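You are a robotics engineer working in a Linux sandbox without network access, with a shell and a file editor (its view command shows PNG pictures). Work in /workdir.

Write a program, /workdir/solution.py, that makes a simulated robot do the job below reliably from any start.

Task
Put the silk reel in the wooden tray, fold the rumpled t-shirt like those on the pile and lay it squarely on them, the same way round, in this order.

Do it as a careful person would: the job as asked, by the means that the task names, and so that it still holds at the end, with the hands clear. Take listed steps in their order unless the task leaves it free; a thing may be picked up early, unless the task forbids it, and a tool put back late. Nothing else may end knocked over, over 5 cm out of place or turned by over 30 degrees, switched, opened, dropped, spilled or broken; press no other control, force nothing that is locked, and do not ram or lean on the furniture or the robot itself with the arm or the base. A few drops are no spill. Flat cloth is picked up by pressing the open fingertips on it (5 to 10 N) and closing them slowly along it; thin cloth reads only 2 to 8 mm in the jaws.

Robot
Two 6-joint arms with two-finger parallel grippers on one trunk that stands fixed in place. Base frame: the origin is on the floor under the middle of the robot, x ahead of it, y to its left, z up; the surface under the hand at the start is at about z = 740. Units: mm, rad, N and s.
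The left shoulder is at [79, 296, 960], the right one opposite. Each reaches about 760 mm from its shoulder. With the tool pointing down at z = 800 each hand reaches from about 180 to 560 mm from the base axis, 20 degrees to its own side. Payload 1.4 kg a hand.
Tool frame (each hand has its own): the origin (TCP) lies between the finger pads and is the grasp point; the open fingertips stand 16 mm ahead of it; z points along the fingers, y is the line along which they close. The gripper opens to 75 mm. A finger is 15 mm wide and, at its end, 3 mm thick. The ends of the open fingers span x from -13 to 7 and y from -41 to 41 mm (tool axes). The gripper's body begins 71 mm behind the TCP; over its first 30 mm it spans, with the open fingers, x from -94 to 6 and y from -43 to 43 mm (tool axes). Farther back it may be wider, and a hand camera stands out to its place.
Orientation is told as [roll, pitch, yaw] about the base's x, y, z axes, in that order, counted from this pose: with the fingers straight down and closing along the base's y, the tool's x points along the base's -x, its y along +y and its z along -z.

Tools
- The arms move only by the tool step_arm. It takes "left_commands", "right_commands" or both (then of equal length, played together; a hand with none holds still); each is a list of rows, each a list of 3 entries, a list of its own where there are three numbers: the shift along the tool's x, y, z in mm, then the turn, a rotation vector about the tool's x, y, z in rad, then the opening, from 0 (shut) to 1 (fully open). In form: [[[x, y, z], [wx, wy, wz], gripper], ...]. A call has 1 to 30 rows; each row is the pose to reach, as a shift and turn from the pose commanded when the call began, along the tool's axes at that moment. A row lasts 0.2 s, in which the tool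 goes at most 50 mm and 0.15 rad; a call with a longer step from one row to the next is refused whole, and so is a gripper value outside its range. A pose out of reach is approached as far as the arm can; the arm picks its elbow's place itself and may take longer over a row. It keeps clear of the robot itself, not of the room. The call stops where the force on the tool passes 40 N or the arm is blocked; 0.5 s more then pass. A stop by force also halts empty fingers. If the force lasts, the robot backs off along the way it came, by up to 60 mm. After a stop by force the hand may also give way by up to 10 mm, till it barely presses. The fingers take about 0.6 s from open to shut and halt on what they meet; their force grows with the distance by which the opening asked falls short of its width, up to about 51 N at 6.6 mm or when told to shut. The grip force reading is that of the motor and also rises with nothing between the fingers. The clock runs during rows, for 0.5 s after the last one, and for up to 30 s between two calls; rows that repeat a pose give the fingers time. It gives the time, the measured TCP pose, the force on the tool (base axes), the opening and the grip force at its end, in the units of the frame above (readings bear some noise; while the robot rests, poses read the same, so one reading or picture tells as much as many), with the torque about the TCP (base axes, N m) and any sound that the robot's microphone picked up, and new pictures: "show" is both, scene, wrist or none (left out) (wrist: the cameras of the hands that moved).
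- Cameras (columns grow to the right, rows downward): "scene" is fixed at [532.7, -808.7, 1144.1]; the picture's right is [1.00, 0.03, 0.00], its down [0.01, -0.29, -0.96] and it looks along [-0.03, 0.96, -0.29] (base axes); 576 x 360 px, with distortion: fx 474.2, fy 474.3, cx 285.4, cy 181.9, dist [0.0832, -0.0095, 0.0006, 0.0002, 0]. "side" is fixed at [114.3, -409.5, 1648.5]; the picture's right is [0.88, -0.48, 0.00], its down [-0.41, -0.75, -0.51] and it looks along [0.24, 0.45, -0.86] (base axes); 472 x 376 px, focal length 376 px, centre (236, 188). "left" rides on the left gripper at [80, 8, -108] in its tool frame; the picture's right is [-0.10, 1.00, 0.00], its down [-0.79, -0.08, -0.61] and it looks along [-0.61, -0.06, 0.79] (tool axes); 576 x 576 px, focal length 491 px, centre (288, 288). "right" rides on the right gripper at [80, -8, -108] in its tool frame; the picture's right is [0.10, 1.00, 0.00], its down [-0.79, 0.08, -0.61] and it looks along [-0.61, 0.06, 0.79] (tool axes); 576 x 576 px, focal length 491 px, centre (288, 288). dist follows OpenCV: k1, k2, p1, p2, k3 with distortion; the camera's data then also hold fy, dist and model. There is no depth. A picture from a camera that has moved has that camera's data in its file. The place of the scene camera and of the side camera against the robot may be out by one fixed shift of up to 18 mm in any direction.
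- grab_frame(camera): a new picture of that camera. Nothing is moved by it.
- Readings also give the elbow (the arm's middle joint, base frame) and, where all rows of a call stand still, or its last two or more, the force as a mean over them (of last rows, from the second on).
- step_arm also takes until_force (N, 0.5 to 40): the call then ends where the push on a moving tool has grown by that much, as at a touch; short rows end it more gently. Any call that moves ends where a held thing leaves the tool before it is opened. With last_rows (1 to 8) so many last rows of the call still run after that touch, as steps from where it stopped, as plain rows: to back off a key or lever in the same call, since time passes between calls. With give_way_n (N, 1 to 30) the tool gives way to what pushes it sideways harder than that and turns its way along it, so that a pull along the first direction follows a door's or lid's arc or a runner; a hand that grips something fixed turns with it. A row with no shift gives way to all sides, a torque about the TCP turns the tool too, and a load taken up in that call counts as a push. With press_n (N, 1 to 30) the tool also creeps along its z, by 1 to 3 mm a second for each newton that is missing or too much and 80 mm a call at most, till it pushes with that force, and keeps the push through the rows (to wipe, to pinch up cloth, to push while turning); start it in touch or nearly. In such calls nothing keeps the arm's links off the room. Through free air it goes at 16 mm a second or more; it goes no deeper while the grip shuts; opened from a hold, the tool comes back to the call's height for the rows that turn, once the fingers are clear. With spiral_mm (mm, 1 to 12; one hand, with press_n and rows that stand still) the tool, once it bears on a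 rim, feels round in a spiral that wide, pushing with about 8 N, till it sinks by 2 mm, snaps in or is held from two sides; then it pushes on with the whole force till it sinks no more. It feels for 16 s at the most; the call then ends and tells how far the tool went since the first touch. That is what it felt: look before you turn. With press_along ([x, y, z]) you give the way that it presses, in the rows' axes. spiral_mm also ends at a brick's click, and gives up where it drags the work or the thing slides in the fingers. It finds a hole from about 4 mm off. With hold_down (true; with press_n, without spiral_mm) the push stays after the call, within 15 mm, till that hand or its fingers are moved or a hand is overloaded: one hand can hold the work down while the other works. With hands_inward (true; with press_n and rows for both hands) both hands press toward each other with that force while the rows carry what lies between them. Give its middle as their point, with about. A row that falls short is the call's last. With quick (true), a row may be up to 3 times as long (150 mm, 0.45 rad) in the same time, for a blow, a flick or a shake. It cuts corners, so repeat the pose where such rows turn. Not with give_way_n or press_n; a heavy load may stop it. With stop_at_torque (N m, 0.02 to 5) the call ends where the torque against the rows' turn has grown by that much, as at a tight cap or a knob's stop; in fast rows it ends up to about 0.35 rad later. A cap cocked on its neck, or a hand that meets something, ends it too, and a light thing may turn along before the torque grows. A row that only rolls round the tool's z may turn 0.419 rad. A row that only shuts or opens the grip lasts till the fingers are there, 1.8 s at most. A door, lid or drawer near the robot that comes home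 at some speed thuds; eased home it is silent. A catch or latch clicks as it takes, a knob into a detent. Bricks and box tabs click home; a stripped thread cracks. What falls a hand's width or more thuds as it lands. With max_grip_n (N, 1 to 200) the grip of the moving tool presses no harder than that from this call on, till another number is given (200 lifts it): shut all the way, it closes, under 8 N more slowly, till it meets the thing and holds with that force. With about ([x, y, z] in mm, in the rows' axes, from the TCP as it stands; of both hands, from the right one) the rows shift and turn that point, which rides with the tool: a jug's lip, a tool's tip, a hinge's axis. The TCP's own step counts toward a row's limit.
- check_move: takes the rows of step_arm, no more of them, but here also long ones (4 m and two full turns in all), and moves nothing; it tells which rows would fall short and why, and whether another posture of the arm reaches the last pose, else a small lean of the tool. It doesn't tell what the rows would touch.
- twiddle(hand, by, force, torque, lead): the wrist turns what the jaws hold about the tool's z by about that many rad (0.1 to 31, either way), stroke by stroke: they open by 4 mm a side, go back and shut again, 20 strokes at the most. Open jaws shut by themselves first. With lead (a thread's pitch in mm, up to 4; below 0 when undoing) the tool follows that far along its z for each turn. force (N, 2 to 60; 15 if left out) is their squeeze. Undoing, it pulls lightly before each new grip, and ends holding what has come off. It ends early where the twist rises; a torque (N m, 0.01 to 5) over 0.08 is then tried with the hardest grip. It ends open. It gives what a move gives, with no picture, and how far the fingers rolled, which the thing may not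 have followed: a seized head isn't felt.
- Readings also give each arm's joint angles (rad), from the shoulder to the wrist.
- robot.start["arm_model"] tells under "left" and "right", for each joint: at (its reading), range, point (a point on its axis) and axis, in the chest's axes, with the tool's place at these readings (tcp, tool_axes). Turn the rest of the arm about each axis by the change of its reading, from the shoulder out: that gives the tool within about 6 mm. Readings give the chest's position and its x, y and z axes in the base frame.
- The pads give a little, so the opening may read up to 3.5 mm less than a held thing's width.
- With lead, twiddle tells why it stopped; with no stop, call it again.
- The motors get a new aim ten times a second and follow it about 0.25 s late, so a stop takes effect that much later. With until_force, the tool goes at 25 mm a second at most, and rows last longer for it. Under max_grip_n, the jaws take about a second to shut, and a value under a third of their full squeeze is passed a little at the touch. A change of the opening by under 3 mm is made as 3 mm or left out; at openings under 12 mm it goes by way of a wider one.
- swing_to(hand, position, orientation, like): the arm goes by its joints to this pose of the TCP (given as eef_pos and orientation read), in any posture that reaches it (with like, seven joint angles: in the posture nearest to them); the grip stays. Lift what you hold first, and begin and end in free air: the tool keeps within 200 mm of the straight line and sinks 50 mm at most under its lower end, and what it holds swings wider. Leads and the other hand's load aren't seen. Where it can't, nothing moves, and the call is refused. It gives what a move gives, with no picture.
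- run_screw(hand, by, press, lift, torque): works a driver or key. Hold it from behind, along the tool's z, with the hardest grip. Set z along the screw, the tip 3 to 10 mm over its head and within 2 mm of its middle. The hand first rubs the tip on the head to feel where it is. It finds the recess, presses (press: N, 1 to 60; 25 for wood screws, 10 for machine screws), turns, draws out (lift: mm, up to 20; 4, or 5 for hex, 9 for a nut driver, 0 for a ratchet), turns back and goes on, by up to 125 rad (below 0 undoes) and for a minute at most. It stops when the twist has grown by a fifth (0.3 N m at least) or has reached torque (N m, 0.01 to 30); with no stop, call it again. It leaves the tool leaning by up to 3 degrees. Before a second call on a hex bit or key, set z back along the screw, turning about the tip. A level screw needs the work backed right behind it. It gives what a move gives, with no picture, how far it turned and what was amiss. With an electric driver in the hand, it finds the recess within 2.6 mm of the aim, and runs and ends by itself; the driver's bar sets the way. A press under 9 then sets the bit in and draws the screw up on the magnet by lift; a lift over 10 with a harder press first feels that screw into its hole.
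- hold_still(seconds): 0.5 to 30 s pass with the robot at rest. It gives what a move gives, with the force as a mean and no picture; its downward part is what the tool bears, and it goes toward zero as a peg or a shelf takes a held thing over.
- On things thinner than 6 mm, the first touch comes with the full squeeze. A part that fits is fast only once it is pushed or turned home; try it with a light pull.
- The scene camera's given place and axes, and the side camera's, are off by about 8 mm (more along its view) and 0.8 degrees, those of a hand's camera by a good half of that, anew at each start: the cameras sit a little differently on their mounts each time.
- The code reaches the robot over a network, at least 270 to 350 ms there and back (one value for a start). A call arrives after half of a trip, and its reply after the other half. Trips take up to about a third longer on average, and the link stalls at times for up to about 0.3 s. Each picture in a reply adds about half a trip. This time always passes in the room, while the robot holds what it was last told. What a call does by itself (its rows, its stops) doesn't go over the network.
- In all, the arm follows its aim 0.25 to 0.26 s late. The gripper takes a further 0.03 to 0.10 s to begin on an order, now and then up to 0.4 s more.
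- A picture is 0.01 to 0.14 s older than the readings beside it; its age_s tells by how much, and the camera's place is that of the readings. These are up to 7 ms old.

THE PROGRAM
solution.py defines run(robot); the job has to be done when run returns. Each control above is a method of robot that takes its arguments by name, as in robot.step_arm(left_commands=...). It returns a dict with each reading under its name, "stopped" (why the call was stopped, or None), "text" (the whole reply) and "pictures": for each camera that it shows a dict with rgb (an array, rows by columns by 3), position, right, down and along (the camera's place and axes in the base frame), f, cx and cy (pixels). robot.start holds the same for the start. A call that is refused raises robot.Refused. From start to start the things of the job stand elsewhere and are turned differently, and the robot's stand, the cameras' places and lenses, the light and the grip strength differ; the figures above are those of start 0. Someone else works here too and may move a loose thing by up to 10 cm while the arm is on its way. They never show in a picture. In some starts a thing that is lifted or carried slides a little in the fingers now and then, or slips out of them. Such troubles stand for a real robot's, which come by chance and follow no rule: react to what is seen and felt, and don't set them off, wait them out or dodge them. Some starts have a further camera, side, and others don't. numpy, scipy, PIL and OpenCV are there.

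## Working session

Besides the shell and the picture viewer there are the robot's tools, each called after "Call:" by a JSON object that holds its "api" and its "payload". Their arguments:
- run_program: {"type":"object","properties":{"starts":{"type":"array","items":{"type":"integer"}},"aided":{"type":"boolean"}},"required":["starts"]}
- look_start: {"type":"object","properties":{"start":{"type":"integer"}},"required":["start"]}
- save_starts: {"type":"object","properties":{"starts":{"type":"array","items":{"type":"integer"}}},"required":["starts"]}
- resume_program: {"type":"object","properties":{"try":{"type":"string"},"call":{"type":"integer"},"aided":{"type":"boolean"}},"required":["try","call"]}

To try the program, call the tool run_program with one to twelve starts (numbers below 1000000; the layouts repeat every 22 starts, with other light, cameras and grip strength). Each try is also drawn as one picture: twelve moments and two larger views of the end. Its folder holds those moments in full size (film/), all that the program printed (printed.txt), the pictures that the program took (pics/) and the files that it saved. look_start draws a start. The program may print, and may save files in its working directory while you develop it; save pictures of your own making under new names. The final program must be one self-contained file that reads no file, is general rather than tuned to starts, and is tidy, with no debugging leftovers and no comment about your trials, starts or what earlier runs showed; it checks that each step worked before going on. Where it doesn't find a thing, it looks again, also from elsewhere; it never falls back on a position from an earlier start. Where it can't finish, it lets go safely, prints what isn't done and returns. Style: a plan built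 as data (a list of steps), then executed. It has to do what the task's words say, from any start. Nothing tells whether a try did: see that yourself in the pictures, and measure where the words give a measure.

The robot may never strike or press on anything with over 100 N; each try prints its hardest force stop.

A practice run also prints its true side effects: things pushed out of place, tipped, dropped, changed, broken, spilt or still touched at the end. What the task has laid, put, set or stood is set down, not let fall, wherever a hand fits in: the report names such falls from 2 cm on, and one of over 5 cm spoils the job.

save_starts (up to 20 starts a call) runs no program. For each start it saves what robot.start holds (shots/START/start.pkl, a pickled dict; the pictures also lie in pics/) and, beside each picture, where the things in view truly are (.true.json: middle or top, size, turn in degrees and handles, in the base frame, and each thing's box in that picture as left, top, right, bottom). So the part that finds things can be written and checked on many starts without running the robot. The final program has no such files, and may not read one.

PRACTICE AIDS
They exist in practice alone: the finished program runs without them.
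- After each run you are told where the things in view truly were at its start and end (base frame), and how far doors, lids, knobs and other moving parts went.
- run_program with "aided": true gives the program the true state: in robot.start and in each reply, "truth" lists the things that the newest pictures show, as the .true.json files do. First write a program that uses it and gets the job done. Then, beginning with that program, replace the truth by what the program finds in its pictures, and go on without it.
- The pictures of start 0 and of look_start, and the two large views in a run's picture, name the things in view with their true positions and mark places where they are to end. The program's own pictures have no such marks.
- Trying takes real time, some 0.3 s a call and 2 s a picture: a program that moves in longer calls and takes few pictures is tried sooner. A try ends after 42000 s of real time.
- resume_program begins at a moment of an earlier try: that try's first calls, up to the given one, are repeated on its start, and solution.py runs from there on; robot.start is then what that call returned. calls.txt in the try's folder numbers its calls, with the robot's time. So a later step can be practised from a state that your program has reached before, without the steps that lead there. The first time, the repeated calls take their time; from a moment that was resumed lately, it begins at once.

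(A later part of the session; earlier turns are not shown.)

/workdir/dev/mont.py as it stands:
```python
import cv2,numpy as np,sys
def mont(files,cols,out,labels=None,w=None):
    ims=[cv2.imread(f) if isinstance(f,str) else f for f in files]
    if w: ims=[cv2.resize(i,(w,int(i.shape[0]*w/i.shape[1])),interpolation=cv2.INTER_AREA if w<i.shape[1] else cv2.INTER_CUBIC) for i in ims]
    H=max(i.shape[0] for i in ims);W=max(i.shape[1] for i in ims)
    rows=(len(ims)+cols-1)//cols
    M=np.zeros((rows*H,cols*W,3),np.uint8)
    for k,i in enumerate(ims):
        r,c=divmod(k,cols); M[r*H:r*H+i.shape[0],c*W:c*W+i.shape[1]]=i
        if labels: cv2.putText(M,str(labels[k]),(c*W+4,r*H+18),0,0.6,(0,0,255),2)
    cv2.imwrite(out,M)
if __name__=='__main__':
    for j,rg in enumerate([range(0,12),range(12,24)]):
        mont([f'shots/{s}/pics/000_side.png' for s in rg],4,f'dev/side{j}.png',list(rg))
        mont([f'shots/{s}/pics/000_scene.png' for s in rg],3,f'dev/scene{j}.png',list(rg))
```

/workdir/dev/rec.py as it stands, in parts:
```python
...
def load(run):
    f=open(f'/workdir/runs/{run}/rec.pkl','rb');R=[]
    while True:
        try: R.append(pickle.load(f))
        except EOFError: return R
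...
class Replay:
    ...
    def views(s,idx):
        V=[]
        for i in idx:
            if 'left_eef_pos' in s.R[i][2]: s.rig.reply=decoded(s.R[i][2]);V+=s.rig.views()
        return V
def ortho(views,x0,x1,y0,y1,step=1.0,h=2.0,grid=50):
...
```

Call:
{"api": "run_program", "payload": {"starts": [15,37,59,81,103,125,16,38,60,0,1], "aided": true}}

```text
start 15: the program ran to its end; ended at 52 s after 24 calls; force stops 0; side effects: none; picture: runs/007_start15/film.png
truly, at the start (base frame, mm): silk reel middle [532.0, -309.0, 761.0], turned 12.0 degrees; wooden tray top [266.0, 271.0, 744.0], turned -117.0 degrees; rumpled t-shirt middle [411.0, 54.0, 748.0], its own corners (two of the hem, then the upper outer ends) [[331.0, 202.0, 742.0], [216.0, -26.0, 742.0], [467.0, -183.0, 743.0], [458.0, 255.0, 741.0]], the middle of its top edge [586.0, 55.0, 742.0], 67% lying open; wooden tray middle [266.0, 271.0, 750.0], turned -117.0 degrees; folded yellow t-shirt middle [338.0, -367.0, 771.0], turned -89.0 degrees; folded yellow t-shirt middle [349.0, -374.0, 750.0], turned -91.0 degrees
truly, at the end (base frame, mm): silk reel middle [532.0, -309.0, 761.0], turned 12.0 degrees; wooden tray top [266.0, 271.0, 744.0], turned -117.0 degrees; rumpled t-shirt middle [411.0, 54.0, 748.0], its own corners (two of the hem, then the upper outer ends) [[331.0, 202.0, 742.0], [216.0, -26.0, 742.0], [467.0, -183.0, 743.0], [458.0, 255.0, 741.0]], the middle of its top edge [586.0, 55.0, 742.0], 67% lying open; folded yellow t-shirt middle [338.0, -367.0, 771.0], turned -89.0 degrees; folded yellow t-shirt middle [349.0, -374.0, 750.0], turned -91.0 degrees; wooden tray middle [266.0, 271.0, 750.0], turned -117.0 degrees
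truly, parts that move: window handle turns from 0 (shut) to 90 (open) degrees: 0 at the start, 0 to 0 on the way, 0 at the end

start 37: the program ran to its end; ended at 56 s after 24 calls; force stops 0; side effects: none; picture: runs/007_start37/film.png
truly, at the start (base frame, mm): silk reel middle [532.0, -309.0, 761.0], turned 12.0 degrees; wooden tray top [266.0, 271.0, 744.0], turned -117.0 degrees; rumpled t-shirt middle [411.0, 54.0, 748.0], its own corners (two of the hem, then the upper outer ends) [[331.0, 202.0, 742.0], [216.0, -26.0, 742.0], [467.0, -183.0, 743.0], [458.0, 255.0, 741.0]], the middle of its top edge [586.0, 55.0, 742.0], 67% lying open; wooden tray middle [266.0, 271.0, 750.0], turned -117.0 degrees; folded yellow t-shirt middle [338.0, -367.0, 771.0], turned -89.0 degrees; folded yellow t-shirt middle [349.0, -374.0, 750.0], turned -91.0 degrees
truly, at the end (base frame, mm): silk reel middle [532.0, -309.0, 761.0], turned 12.0 degrees; wooden tray top [266.0, 271.0, 744.0], turned -117.0 degrees; rumpled t-shirt middle [411.0, 54.0, 748.0], its own corners (two of the hem, then the upper outer ends) [[331.0, 202.0, 742.0], [216.0, -26.0, 742.0], [467.0, -183.0, 742.0], [458.0, 255.0, 741.0]], the middle of its top edge [586.0, 55.0, 742.0], 67% lying open; folded yellow t-shirt middle [338.0, -367.0, 771.0], turned -89.0 degrees; folded yellow t-shirt middle [349.0, -374.0, 750.0], turned -91.0 degrees; wooden tray middle [266.0, 271.0, 750.0], turned -117.0 degrees

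start 59: the program ran to its end; ended at 57 s after 24 calls; force stops 0; side effects: none; picture: runs/007_start59/film.png
truly, at the start (base frame, mm): silk reel middle [532.0, -309.0, 761.0], turned 12.0 degrees; wooden tray top [266.0, 271.0, 744.0], turned -117.0 degrees; rumpled t-shirt middle [411.0, 54.0, 748.0], its own corners (two of the hem, then the upper outer ends) [[331.0, 202.0, 742.0], [216.0, -26.0, 742.0], [467.0, -183.0, 743.0], [458.0, 255.0, 741.0]], the middle of its top edge [586.0, 55.0, 742.0], 67% lying open; folded yellow t-shirt middle [338.0, -367.0, 771.0], turned -89.0 degrees; folded yellow t-shirt middle [349.0, -374.0, 750.0], turned -91.0 degrees; wooden tray middle [266.0, 271.0, 750.0], turned -117.0 degrees; neck disc middle [319.0, -655.0, 744.0], turned -90.0 degrees
truly, at the end (base frame, mm): silk reel middle [532.0, -309.0, 761.0], turned 12.0 degrees; wooden tray top [266.0, 271.0, 744.0], turned -117.0 degrees; rumpled t-shirt middle [411.0, 54.0, 748.0], its own corners (two of the hem, then the upper outer ends) [[331.0, 202.0, 742.0], [216.0, -26.0, 742.0], [467.0, -183.0, 743.0], [458.0, 255.0, 741.0]], the middle of its top edge [586.0, 55.0, 742.0], 67% lying open; folded yellow t-shirt middle [338.0, -367.0, 771.0], turned -89.0 degrees; folded yellow t-shirt middle [349.0, -374.0, 750.0], turned -91.0 degrees; wooden tray middle [266.0, 271.0, 750.0], turned -117.0 degrees

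start 81: the program ran to its end; ended at 64 s after 24 calls; force stops 0; side effects: none; picture: runs/007_start81/film.png
truly, at the start (base frame, mm): silk reel middle [532.0, -309.0, 761.0], turned 12.0 degrees; wooden tray top [266.0, 271.0, 744.0], turned -117.0 degrees; rumpled t-shirt middle [411.0, 54.0, 748.0], its own corners (two of the hem, then the upper outer ends) [[331.0, 202.0, 742.0], [216.0, -26.0, 742.0], [467.0, -183.0, 743.0], [458.0, 255.0, 741.0]], the middle of its top edge [586.0, 55.0, 742.0], 67% lying open; wooden tray middle [266.0, 271.0, 750.0], turned -117.0 degrees; folded yellow t-shirt middle [338.0, -367.0, 771.0], turned -89.0 degrees; folded yellow t-shirt middle [349.0, -374.0, 750.0], turned -91.0 degrees
truly, at the end (base frame, mm): silk reel middle [532.0, -309.0, 761.0], turned 12.0 degrees; wooden tray top [266.0, 271.0, 744.0], turned -117.0 degrees; rumpled t-shirt middle [342.0, -39.0, 746.0], its own corners (two of the hem, then the upper outer ends) [[565.0, 102.0, 742.0], [548.0, -210.0, 742.0], [312.0, -151.0, 759.0], [320.0, 93.0, 756.0]], the middle of its top edge [255.0, -38.0, 746.0], 76% lying open; folded yellow t-shirt middle [338.0, -367.0, 771.0], turned -89.0 degrees; folded yellow t-shirt middle [349.0, -374.0, 750.0], turned -91.0 degrees; wooden tray middle [266.0, 271.0, 750.0], turned -117.0 degrees

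start 103: the program ran to its end; ended at 57 s after 24 calls; force stops 0; side effects: none; picture: runs/007_start103/film.png
truly, at the start (base frame, mm): silk reel middle [532.0, -309.0, 761.0], turned 12.0 degrees; wooden tray top [266.0, 271.0, 744.0], turned -117.0 degrees; rumpled t-shirt middle [411.0, 54.0, 748.0], its own corners (two of the hem, then the upper outer ends) [[331.0, 202.0, 742.0], [216.0, -26.0, 742.0], [467.0, -183.0, 743.0], [458.0, 255.0, 741.0]], the middle of its top edge [586.0, 55.0, 742.0], 67% lying open; folded yellow t-shirt middle [338.0, -367.0, 771.0], turned -89.0 degrees; wooden tray middle [266.0, 271.0, 750.0], turned -117.0 degrees; folded yellow t-shirt middle [349.0, -374.0, 750.0], turned -91.0 degrees; neck disc middle [319.0, -655.0, 744.0], turned -90.0 degrees
truly, at the end (base frame, mm): silk reel middle [532.0, -309.0, 761.0], turned 12.0 degrees; wooden tray top [266.0, 271.0, 744.0], turned -117.0 degrees; rumpled t-shirt middle [335.0, -30.0, 746.0], its own corners (two of the hem, then the upper outer ends) [[551.0, 132.0, 742.0], [548.0, -191.0, 742.0], [287.0, -200.0, 760.0], [289.0, 91.0, 757.0]], the middle of its top edge [269.0, -32.0, 746.0], 79% lying open; folded yellow t-shirt middle [338.0, -367.0, 771.0], turned -89.0 degrees; wooden tray middle [266.0, 271.0, 750.0], turned -117.0 degrees; folded yellow t-shirt middle [349.0, -374.0, 750.0], turned -91.0 degrees

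start 125: the program ran to its end; ended at 60 s after 24 calls; force stops 0; side effects: none; picture: runs/007_start125/film.png
truly, at the start (base frame, mm): silk reel middle [532.0, -309.0, 761.0], turned 12.0 degrees; wooden tray top [266.0, 271.0, 744.0], turned -117.0 degrees; rumpled t-shirt middle [411.0, 54.0, 748.0], its own corners (two of the hem, then the upper outer ends) [[331.0, 202.0, 742.0], [216.0, -26.0, 742.0], [467.0, -183.0, 743.0], [458.0, 255.0, 741.0]], the middle of its top edge [586.0, 55.0, 742.0], 67% lying open; wooden tray middle [266.0, 271.0, 750.0], turned -117.0 degrees; folded yellow t-shirt middle [338.0, -367.0, 771.0], turned -89.0 degrees; folded yellow t-shirt middle [349.0, -374.0, 750.0], turned -91.0 degrees
truly, at the end (base frame, mm): silk reel middle [532.0, -309.0, 761.0], turned 12.0 degrees; wooden tray top [266.0, 271.0, 744.0], turned -117.0 degrees; rumpled t-shirt middle [324.0, -29.0, 745.0], its own corners (two of the hem, then the upper outer ends) [[539.0, 134.0, 742.0], [536.0, -191.0, 742.0], [262.0, -224.0, 756.0], [259.0, 181.0, 767.0]], the middle of its top edge [279.0, -31.0, 746.0], 80% lying open; folded yellow t-shirt middle [338.0, -367.0, 771.0], turned -89.0 degrees; wooden tray middle [266.0, 271.0, 750.0], turned -117.0 degrees; folded yellow t-shirt middle [349.0, -374.0, 750.0], turned -91.0 degrees

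start 16: the program ran to its end; ended at 54 s after 24 calls; force stops 0; side effects: none; picture: runs/007_start16/film.png
truly, at the start (base frame, mm): silk reel middle [577.0, -325.0, 761.0], turned -42.0 degrees; wooden tray top [349.0, 303.0, 744.0], turned -107.0 degrees; rumpled t-shirt middle [424.0, -47.0, 748.0], its own corners (two of the hem, then the upper outer ends) [[344.0, 101.0, 742.0], [229.0, -127.0, 742.0], [480.0, -284.0, 743.0], [471.0, 154.0, 741.0]], the middle of its top edge [599.0, -46.0, 742.0], 67% lying open; folded yellow t-shirt middle [338.0, -417.0, 771.0], turned -89.0 degrees; folded yellow t-shirt middle [349.0, -424.0, 750.0], turned -91.0 degrees; wooden tray middle [349.0, 303.0, 750.0], turned -107.0 degrees
truly, at the end (base frame, mm): silk reel middle [577.0, -325.0, 761.0], turned -42.0 degrees; wooden tray top [349.0, 303.0, 744.0], turned -107.0 degrees; rumpled t-shirt middle [424.0, -47.0, 748.0], its own corners (two of the hem, then the upper outer ends) [[344.0, 101.0, 742.0], [229.0, -127.0, 742.0], [480.0, -284.0, 743.0], [471.0, 154.0, 741.0]], the middle of its top edge [599.0, -46.0, 742.0], 67% lying open; wooden tray middle [349.0, 303.0, 750.0], turned -107.0 degrees; folded yellow t-shirt middle [338.0, -417.0, 771.0], turned -89.0 degrees; folded yellow t-shirt middle [349.0, -424.0, 750.0], turned -91.0 degrees

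start 38: the program ran to its end; ended at 53 s after 24 calls; force stops 0; side effects: none; picture: runs/007_start38/film.png
truly, at the start (base frame, mm): silk reel middle [577.0, -325.0, 761.0], turned -42.0 degrees; wooden tray top [349.0, 303.0, 744.0], turned -107.0 degrees; rumpled t-shirt middle [424.0, -47.0, 748.0], its own corners (two of the hem, then the upper outer ends) [[344.0, 101.0, 742.0], [229.0, -127.0, 742.0], [480.0, -284.0, 743.0], [471.0, 154.0, 741.0]], the middle of its top edge [599.0, -46.0, 742.0], 67% lying open; folded yellow t-shirt middle [338.0, -417.0, 771.0], turned -89.0 degrees; wooden tray middle [349.0, 303.0, 750.0], turned -107.0 degrees; folded yellow t-shirt middle [349.0, -424.0, 750.0], turned -91.0 degrees; shoulder piece middle [222.0, -705.0, 753.0], turned -77.0 degrees
truly, at the end (base frame, mm): silk reel middle [577.0, -325.0, 761.0], turned -42.0 degrees; wooden tray top [349.0, 303.0, 744.0], turned -107.0 degrees; rumpled t-shirt middle [424.0, -47.0, 748.0], its own corners (two of the hem, then the upper outer ends) [[344.0, 101.0, 742.0], [229.0, -127.0, 742.0], [480.0, -284.0, 743.0], [471.0, 154.0, 741.0]], the middle of its top edge [599.0, -46.0, 742.0], 67% lying open; wooden tray middle [349.0, 303.0, 750.0], turned -107.0 degrees; folded yellow t-shirt middle [338.0, -417.0, 771.0], turned -89.0 degrees; folded yellow t-shirt middle [349.0, -424.0, 750.0], turned -91.0 degrees
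truly, parts that move: window handle turns from 0 (shut) to 90 (open) degrees: 0 at the start, 0 to 0 on the way, 0 at the end

start 60: the program ran to its end; ended at 58 s after 24 calls; force stops 0; side effects: none; picture: runs/007_start60/film.png
truly, at the start (base frame, mm): silk reel middle [577.0, -325.0, 761.0], turned -42.0 degrees; wooden tray top [349.0, 303.0, 744.0], turned -107.0 degrees; rumpled t-shirt middle [424.0, -47.0, 748.0], its own corners (two of the hem, then the upper outer ends) [[344.0, 101.0, 742.0], [229.0, -127.0, 742.0], [480.0, -284.0, 743.0], [471.0, 154.0, 741.0]], the middle of its top edge [599.0, -46.0, 742.0], 67% lying open; folded yellow t-shirt middle [338.0, -417.0, 771.0], turned -89.0 degrees; folded yellow t-shirt middle [349.0, -424.0, 750.0], turned -91.0 degrees; wooden tray middle [349.0, 303.0, 750.0], turned -107.0 degrees
truly, at the end (base frame, mm): silk reel middle [577.0, -325.0, 761.0], turned -42.0 degrees; rumpled t-shirt middle [361.0, -46.0, 746.0], its own corners (two of the hem, then the upper outer ends) [[568.0, 121.0, 742.0], [575.0, -192.0, 752.0], [354.0, -143.0, 762.0], [346.0, 44.0, 753.0]], the middle of its top edge [259.0, -52.0, 746.0], 73% lying open; wooden tray middle [349.0, 303.0, 750.0], turned -107.0 degrees; folded yellow t-shirt middle [338.0, -417.0, 771.0], turned -89.0 degrees; folded yellow t-shirt middle [349.0, -424.0, 750.0], turned -91.0 degrees

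start 0: the program ran to its end; ended at 271 s after 718 calls; force stops 0; side effects: none; picture: runs/007_start0/film.png
truly, at the start (base frame, mm): silk reel middle [666.0, -145.0, 761.0], turned -50.0 degrees; wooden tray top [285.0, 405.0, 744.0], turned -107.0 degrees; rumpled t-shirt middle [372.0, 119.0, 748.0], its own corners (two of the hem, then the upper outer ends) [[300.0, 270.0, 742.0], [173.0, 49.0, 742.0], [415.0, -121.0, 743.0], [429.0, 317.0, 741.0]], the middle of its top edge [547.0, 110.0, 742.0], 67% lying open; folded yellow t-shirt middle [338.0, -267.0, 771.0], turned -89.0 degrees; folded yellow t-shirt middle [349.0, -274.0, 750.0], turned -91.0 degrees; neck disc middle [319.0, -555.0, 744.0], turned -90.0 degrees; wooden tray middle [285.0, 405.0, 750.0], turned -107.0 degrees
truly, at the end (base frame, mm): silk reel middle [666.0, -145.0, 761.0], turned -50.0 degrees; wooden tray top [285.0, 405.0, 744.0], turned -107.0 degrees; rumpled t-shirt middle [372.0, 119.0, 748.0], its own corners (two of the hem, then the upper outer ends) [[300.0, 270.0, 742.0], [173.0, 49.0, 742.0], [415.0, -121.0, 743.0], [429.0, 317.0, 741.0]], the middle of its top edge [547.0, 110.0, 742.0], 67% lying open; folded yellow t-shirt middle [338.0, -267.0, 771.0], turned -89.0 degrees; folded yellow t-shirt middle [349.0, -274.0, 750.0], turned -91.0 degrees; neck disc middle [319.0, -555.0, 744.0], turned -90.0 degrees; wooden tray middle [285.0, 405.0, 750.0], turned -107.0 degrees

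start 1: the program ran to its end; ended at 235 s after 841 calls; force stops 0; side effects: none; picture: runs/007_start1/film.png
truly, at the start (base frame, mm): silk reel middle [574.0, -149.0, 761.0], turned 67.0 degrees; wooden tray top [288.0, 479.0, 744.0], turned -112.0 degrees; rumpled t-shirt middle [382.0, 200.0, 748.0], its own corners (two of the hem, then the upper outer ends) [[281.0, 334.0, 742.0], [202.0, 91.0, 742.0], [473.0, -26.0, 743.0], [398.0, 406.0, 741.0]], the middle of its top edge [555.0, 227.0, 742.0], 67% lying open; folded yellow t-shirt middle [338.0, -217.0, 771.0], turned -89.0 degrees; neck disc middle [319.0, -505.0, 744.0], turned -90.0 degrees; folded yellow t-shirt middle [349.0, -224.0, 750.0], turned -91.0 degrees; wooden tray middle [288.0, 479.0, 750.0], turned -112.0 degrees
truly, at the end (base frame, mm): silk reel middle [574.0, -149.0, 761.0], turned 67.0 degrees; wooden tray top [288.0, 479.0, 744.0], turned -112.0 degrees; rumpled t-shirt middle [382.0, 200.0, 748.0], its own corners (two of the hem, then the upper outer ends) [[281.0, 334.0, 742.0], [202.0, 91.0, 742.0], [473.0, -26.0, 743.0], [398.0, 406.0, 741.0]], the middle of its top edge [555.0, 227.0, 742.0], 67% lying open; folded yellow t-shirt middle [338.0, -217.0, 771.0], turned -89.0 degrees; neck disc middle [319.0, -505.0, 744.0], turned -90.0 degrees; folded yellow t-shirt middle [349.0, -224.0, 750.0], turned -91.0 degrees; wooden tray middle [288.0, 479.0, 750.0], turned -112.0 degrees
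```

```bash
cd /workdir/runs; for s in 15 37 59 81 103 125 16 38 60; do echo "== $s $(head -1 007_start$s/log.txt)";  grep -E "pressed|UNREACH|reach" 007_start$s/log.txt | cut -c1-100,150-420; done; cd ../dev;  python3 -c "
from rec import *
F=[];L=[]
for s in (60,81,103,125):
    r=Replay(f'007_start{s}');F.append(ortho(r.views(range(19,24)),140,660,-320,260,1,grid=100));L.append(s)
    for f in sorted(glob.glob(f'../runs/007_start{s}/s_*hang*')): F.append(cv2.imread(f));L.append('')
mont(F,3,'t.png',L,w=520)
S=pickle.load(open('../runs/007_start0/samples.pkl','rb'))
for s in S[:8]: print(s[2][:700],'\n')
"
```

```text
== 15 (188, 25, 60)
8 step_arm real 3 t 22.7 l [425.8 108.8 894. ] w36.0 F[-5.8  3.7 -1.3] r [422.9 -78.4 887.3] w36.0 Foached as far as the arm can': 'row 7 (row 7: the arm would meet the other arm; short by 6.0 mm and 0.017 rad)'}
9 step_arm real 2 t 24.8 l [513.3 107.5 806.4] w36.0 F[-6.3  3.1  0.1] r [503.8 -42.7 806. ] w36.0 Fached as far as the arm can': 'row 6 (row 6: the arm would meet the other arm; short by 13.0 mm and 0.035 rad)', 'right hand out of reach, approached as far as the arm can': 'row 6 (row 6: the arm would meet the other arm; short by 19.0 mm and 0.07 rad)'}
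  pressed at {'left': array([-36.3,  -0.7,  35. ]), 'right': array([-37.4, -18. ,  36.8])} [0.0, 0.0
11 step_arm real 1 t 28.2 l [525.1 106.2 791. ] w0.0 F[-9.1  3.9  0.3] r [516.1 -39.7 790.5] w0.0 F[ached as far as the arm can': 'row 1 (row 1: the arm would meet the other arm; short by 8.0 mm and 0.035 rad)'}
12 step_arm real 1 t 29.5 l [528.3 111.3 827.6] w0.0 F[ 6.6 -2.5  0. ] r [517.1 -40.9 800.2] w0.0 F[ached as far as the arm can': 'row 2 (row 2: the arm would meet the other arm; short by 19.0 mm and 0.052 rad)'}
16 step_arm real 3 t 38.7 l [273.7  48.7 822.3] w0.0 F[-2.1  5.4  0.3] r [ 295.7 -110.3  836.4] w0.0proached as far as the arm can': 'row 20 (row 20: the arm would meet the other arm; short by 12.0 mm and 0.052 rad)'}
== 37 (188, 50, 80)
8 step_arm real 3 t 23.7 l [425.8 107.4 893.7] w36.0 F[-8.   3.  -1.8] r [408.  -83.9 895.3] w36.0 Foached as far as the arm can': 'row 7 (row 7: the arm would meet the other arm; short by 23.0 mm and 0.087 rad)'}
9 step_arm real 2 t 26.2 l [534.  112.  787.7] w36.0 F[-9.3  4.9  0.8] r [527.1 -35.6 784.7] w36.0 Fached as far as the arm can': 'row 8 (row 8: the arm would meet the other arm; short by 13.0 mm and 0.035 rad)', 'right hand out of reach, approached as far as the arm can': 'row 8 (row 8: the arm would meet the other arm; short by 13.0 mm and 0.052 rad)'}
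  pressed at {'left': array([-17.8,   2.7,  14.3]), 'right': array([-15.2,  -9.8,  13.8])} [0.0, 0.0
11 step_arm real 16 t 29.8 l [543.9 108.4 783.5] w0.0 F[-0.8  0.7  0.5] r [533.9 -34.4 768.6] w0.0 Foached as far as the arm can': 'row 1 (row 1: the arm would meet the other arm; short by 23.0 mm and 0.052 rad)'}
16 step_arm real 3 t 42.5 l [292.3  43.6 828.1] w0.0 F[-2.4  1.6  0.6] r [ 303.8 -113.1  830.2] w0.0proached as far as the arm can': 'row 19 (row 19: the arm would meet the other arm; short by 10.0 mm and 0.035 rad)'}
19 step_arm real 1 t 45.5 l [291.4  44.1 839.4] w30.0 F[ 0.9 -2.2 -0.9] r [ 297.9 -115.7  845.3] w30pproached as far as the arm can': 'row 1 (row 1: the arm would meet the other arm; short by 6.0 mm and 0.0 rad)'}
== 59 (188, 70, 85)
8 step_arm real 3 t 23.4 l [423.7 110.6 892.3] w36.0 F[-0.7  0.8  0.5] r [416.6 -82.1 891.9] w36.0 Foached as far as the arm can': 'row 7 (row 7: the arm would meet the other arm; short by 15.0 mm and 0.07 rad)'}
  pressed at {'left': array([-42.9,   2.3,  26.6]), 'right': array([-40.4, -18.9,  31.1])} [0.0, 0.0
11 step_arm real 4 t 29.9 l [534.5 103.7 806. ] w0.0 F[-9.4  5.1  0.2] r [520.8 -36.5 798.5] w0.0 F[ached as far as the arm can': 'row 2 (row 2: the arm would meet the other arm; short by 22.0 mm and 0.087 rad)', 'stops so far': 1}
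16 step_arm real 3 t 43.4 l [286.6  47.5 819. ] w0.0 F[-3.4  3.6  0.1] r [ 300.5 -115.5  827.3] w0.0roached as far as the arm can': 'row 20 (row 20: the arm would meet the other arm; short by 9.0 mm and 0.035 rad)', 'right hand out of reach, approached as far as the arm can': 'row 20 (row 20: the arm would meet the other arm; short by 21.0 mm and 0.105 rad)', 'stops so
21 step_arm real 2 t 50.8 l [ 320.5  122.2 1010.1] w74.5 F[-6.   1.6 -3.5] r [ 303.9 -136.9  996.5] h, approached as far as the arm can': 'row 3 (row 3: joint 4 at its end (1 is at the shoulder); short by 23.0 mm and 0.052 rad)', 'stops so far': 1}
== 81 (140, 20, 60)
  pressed at {'left': array([ 2.1, -4.5,  0.2]), 'right': array([5.8, 4. , 1.1])} [3.5, 3.2]
21 step_arm real 1 t 58.3 l [ 299.1  134.5 1000.3] w74.8 F[-4.9  1.6 -3.6] r [ 281.3 -152.4  989.5] h, approached as far as the arm can': 'row 2 (row 2: joint 4 at its end (1 is at the shoulder); short by 26.0 mm and 0.052 rad)'}
22 step_arm real 1 t 60.3 l [ 370.3  241.2 1012. ] w74.8 F[-3.1 -0.3 -2. ] r [ 353.1 -229.4 1007.9] h, approached as far as the arm can': 'row 4 (row 4: joint 4 at its end (1 is at the shoulder); short by 24.0 mm and 0.07 rad)'}
== 103 (100, 20, 60)
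  pressed at {'left': array([ 3.7, -3.6, -2.8]), 'right': array([ 2.1,  3.1, -1.3])} [3.4, 3.1]
21 step_arm real 2 t 51.3 l [ 312.4  127.3 1013.2] w75.0 F[-2.1  1.3 -1.5] r [ 295.4 -142.1  998.9] , approached as far as the arm can': 'row 3 (row 3: joint 4 at its end (1 is at the shoulder); short by 13.0 mm and 0.017 rad)', 'right hand out of reach, approached as far as the arm can': 'row 3 (row 3: joint 4 at its end (1 is at the shoulder); short by 36.0 mm and 0.
== 125 (60, 20, 60)
  pressed at {'left': array([ 5. , -2.8, -0.7]), 'right': array([ 3.8,  4.7, -3.3])} [3.4, 4.7]
21 step_arm real 2 t 54.4 l [300.4 133.  996.8] w74.5 F[-4.5  3.3 -2.6] r [ 288.6 -146.7  993.7] w74approached as far as the arm can': 'row 2 (row 2: joint 4 at its end (1 is at the shoulder); short by 13.0 mm and 0.017 rad)'}
== 16 (188, 25, 80)
8 step_arm real 3 t 23.2 l [427.1  71.4 889.1] w36.0 F[-6.6  5.1 -1.8] r [ 430.2 -114.7  890.7] w36.proached as far as the arm can': 'row 7 (row 7: the arm would meet the other arm; short by 13.0 mm and 0.052 rad)'}
9 step_arm real 2 t 25.5 l [528.6  20.3 801. ] w36.0 F[-4.8  5.1  0.5] r [ 525.1 -117.7  804.8] w36.proached as far as the arm can': 'row 7 (row 7: the arm would meet the other arm; short by 12.0 mm and 0.052 rad)', 'right hand out of reach, approached as far as the arm can': 'row 7 (row 7: the arm would meet the other arm; short by 11.0 mm and 0.035 rad)'}
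  pressed at {'left': array([-28.6,  15.9,  26.4]), 'right': array([-36.2,   2.7,  27.5])} [0.0, 0.0
11 step_arm real 1 t 29.2 l [534.4  18.2 782.7] w0.0 F[-3.6  4.1  0.6] r [ 542.2 -117.1  798.3] w0.0roached as far as the arm can': 'row 1 (row 1: the arm would meet the other arm; short by 17.0 mm and 0.07 rad)'}
16 step_arm real 3 t 41.4 l [305.6  23.8 826.8] w0.0 F[-3.1  4.2  0.4] r [ 331.1 -115.   843.9] w0.0proached as far as the arm can': 'row 19 (row 19: the arm would meet the other arm; short by 18.0 mm and 0.07 rad)'}
19 step_arm real 1 t 44.2 l [303.6  25.2 828.9] w29.9 F[-0.8  1.7 -0.6] r [ 322.3 -120.7  854.4] w29pproached as far as the arm can': 'row 1 (row 1: the arm would meet the other arm; short by 17.0 mm and 0.0 rad)'}
== 38 (188, 50, 60)
8 step_arm real 3 t 23.2 l [419.5  76.5 893.8] w36.1 F[-5.9  5.2 -0.2] r [ 431.1 -110.8  894.4] w36.proached as far as the arm can': 'row 7 (row 7: the arm would meet the other arm; short by 28.0 mm and 0.105 rad)'}
9 step_arm real 1 t 25.2 l [506.1  31.  818.5] w36.1 F[-2.1  2.1  0.5] r [ 513.7 -111.   820.6] w36.proached as far as the arm can': 'row 6 (row 6: the arm would meet the other arm; short by 15.0 mm and 0.052 rad)', 'right hand out of reach, approached as far as the arm can': 'row 6 (row 6: the arm would meet the other arm; short by 11.0 mm and 0.035 rad)'}
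  pressed at {'left': array([-50.5,  28.9,  44.2]), 'right': array([-49.9,   2.2,  40.3])} [0.0, 0.0
11 step_arm real 1 t 28.9 l [514.   27.8 800.8] w0.0 F[-2.3  1.4  1.4] r [ 528.  -111.4  803.7] w0.0roached as far as the arm can': 'row 1 (row 1: the arm would meet the other arm; short by 16.0 mm and 0.07 rad)'}
12 step_arm real 1 t 30.3 l [520.3  20.8 822.9] w0.0 F[ 2.5 -2.4 -2.9] r [ 535.4 -119.5  851.9] w0.0roached as far as the arm can': 'row 2 (row 2: the arm would meet the other arm; short by 10.0 mm and 0.035 rad)'}
16 step_arm real 3 t 39.5 l [316.7  24.  856.2] w0.0 F[0.7 0.9 2.5] r [ 314.4 -115.8  842.7] w0.0 F[ched as far as the arm can': 'row 19 (row 19: the arm would meet the other arm; short by 11.0 mm and 0.052 rad)'}
19 step_arm real 1 t 42.4 l [315.9  25.4 855.8] w29.9 F[ 0.5 -0.4  0.9] r [ 308.9 -119.7  855.9] w29pproached as far as the arm can': 'row 1 (row 1: the arm would meet the other arm; short by 21.0 mm and 0.0 rad)'}
== 60 (165, 0, 60)
  pressed at {'left': array([19.1, -2.5, -0.3]), 'right': array([ 0.7,  6.4, -1.7])} [2.4, 3.2]
every row is in reach 

every row is in reach 

every row is in reach 

every row is in reach 

left hand would fall short: row 16, 17, 18, 19, 20, 21, 22, 23, 24 (row 16: the arm would meet the robot's body; short by 4.0 mm and 0.0 rad; no clear posture reaches the last pose from here) 

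left hand would fall short: row 1, 2, 3, 4, 5, 6, 7, 8, 9, 10, 11, 12, 13, 14, 15, 16, 17, 18, 19, 20, 21, 22, 23, 24 (row 1: the arm would meet the robot's body; short by 40.0 mm and 0.244 rad; no clear posture reaches the last pose from here; it does with the tool turned by [0.122, 0.506, 0.0] rad about the base axes) 

left hand would fall short: row 1, 2, 3, 4, 5, 6, 7, 8, 9, 10, 11, 12, 13, 14, 15, 16, 17, 18, 19, 20, 21, 22, 23, 24 (row 1: the arm would meet the robot's body; short by 55.0 mm and 0.262 rad; no clear posture reaches the last pose from here) 

every row is in reach 
```

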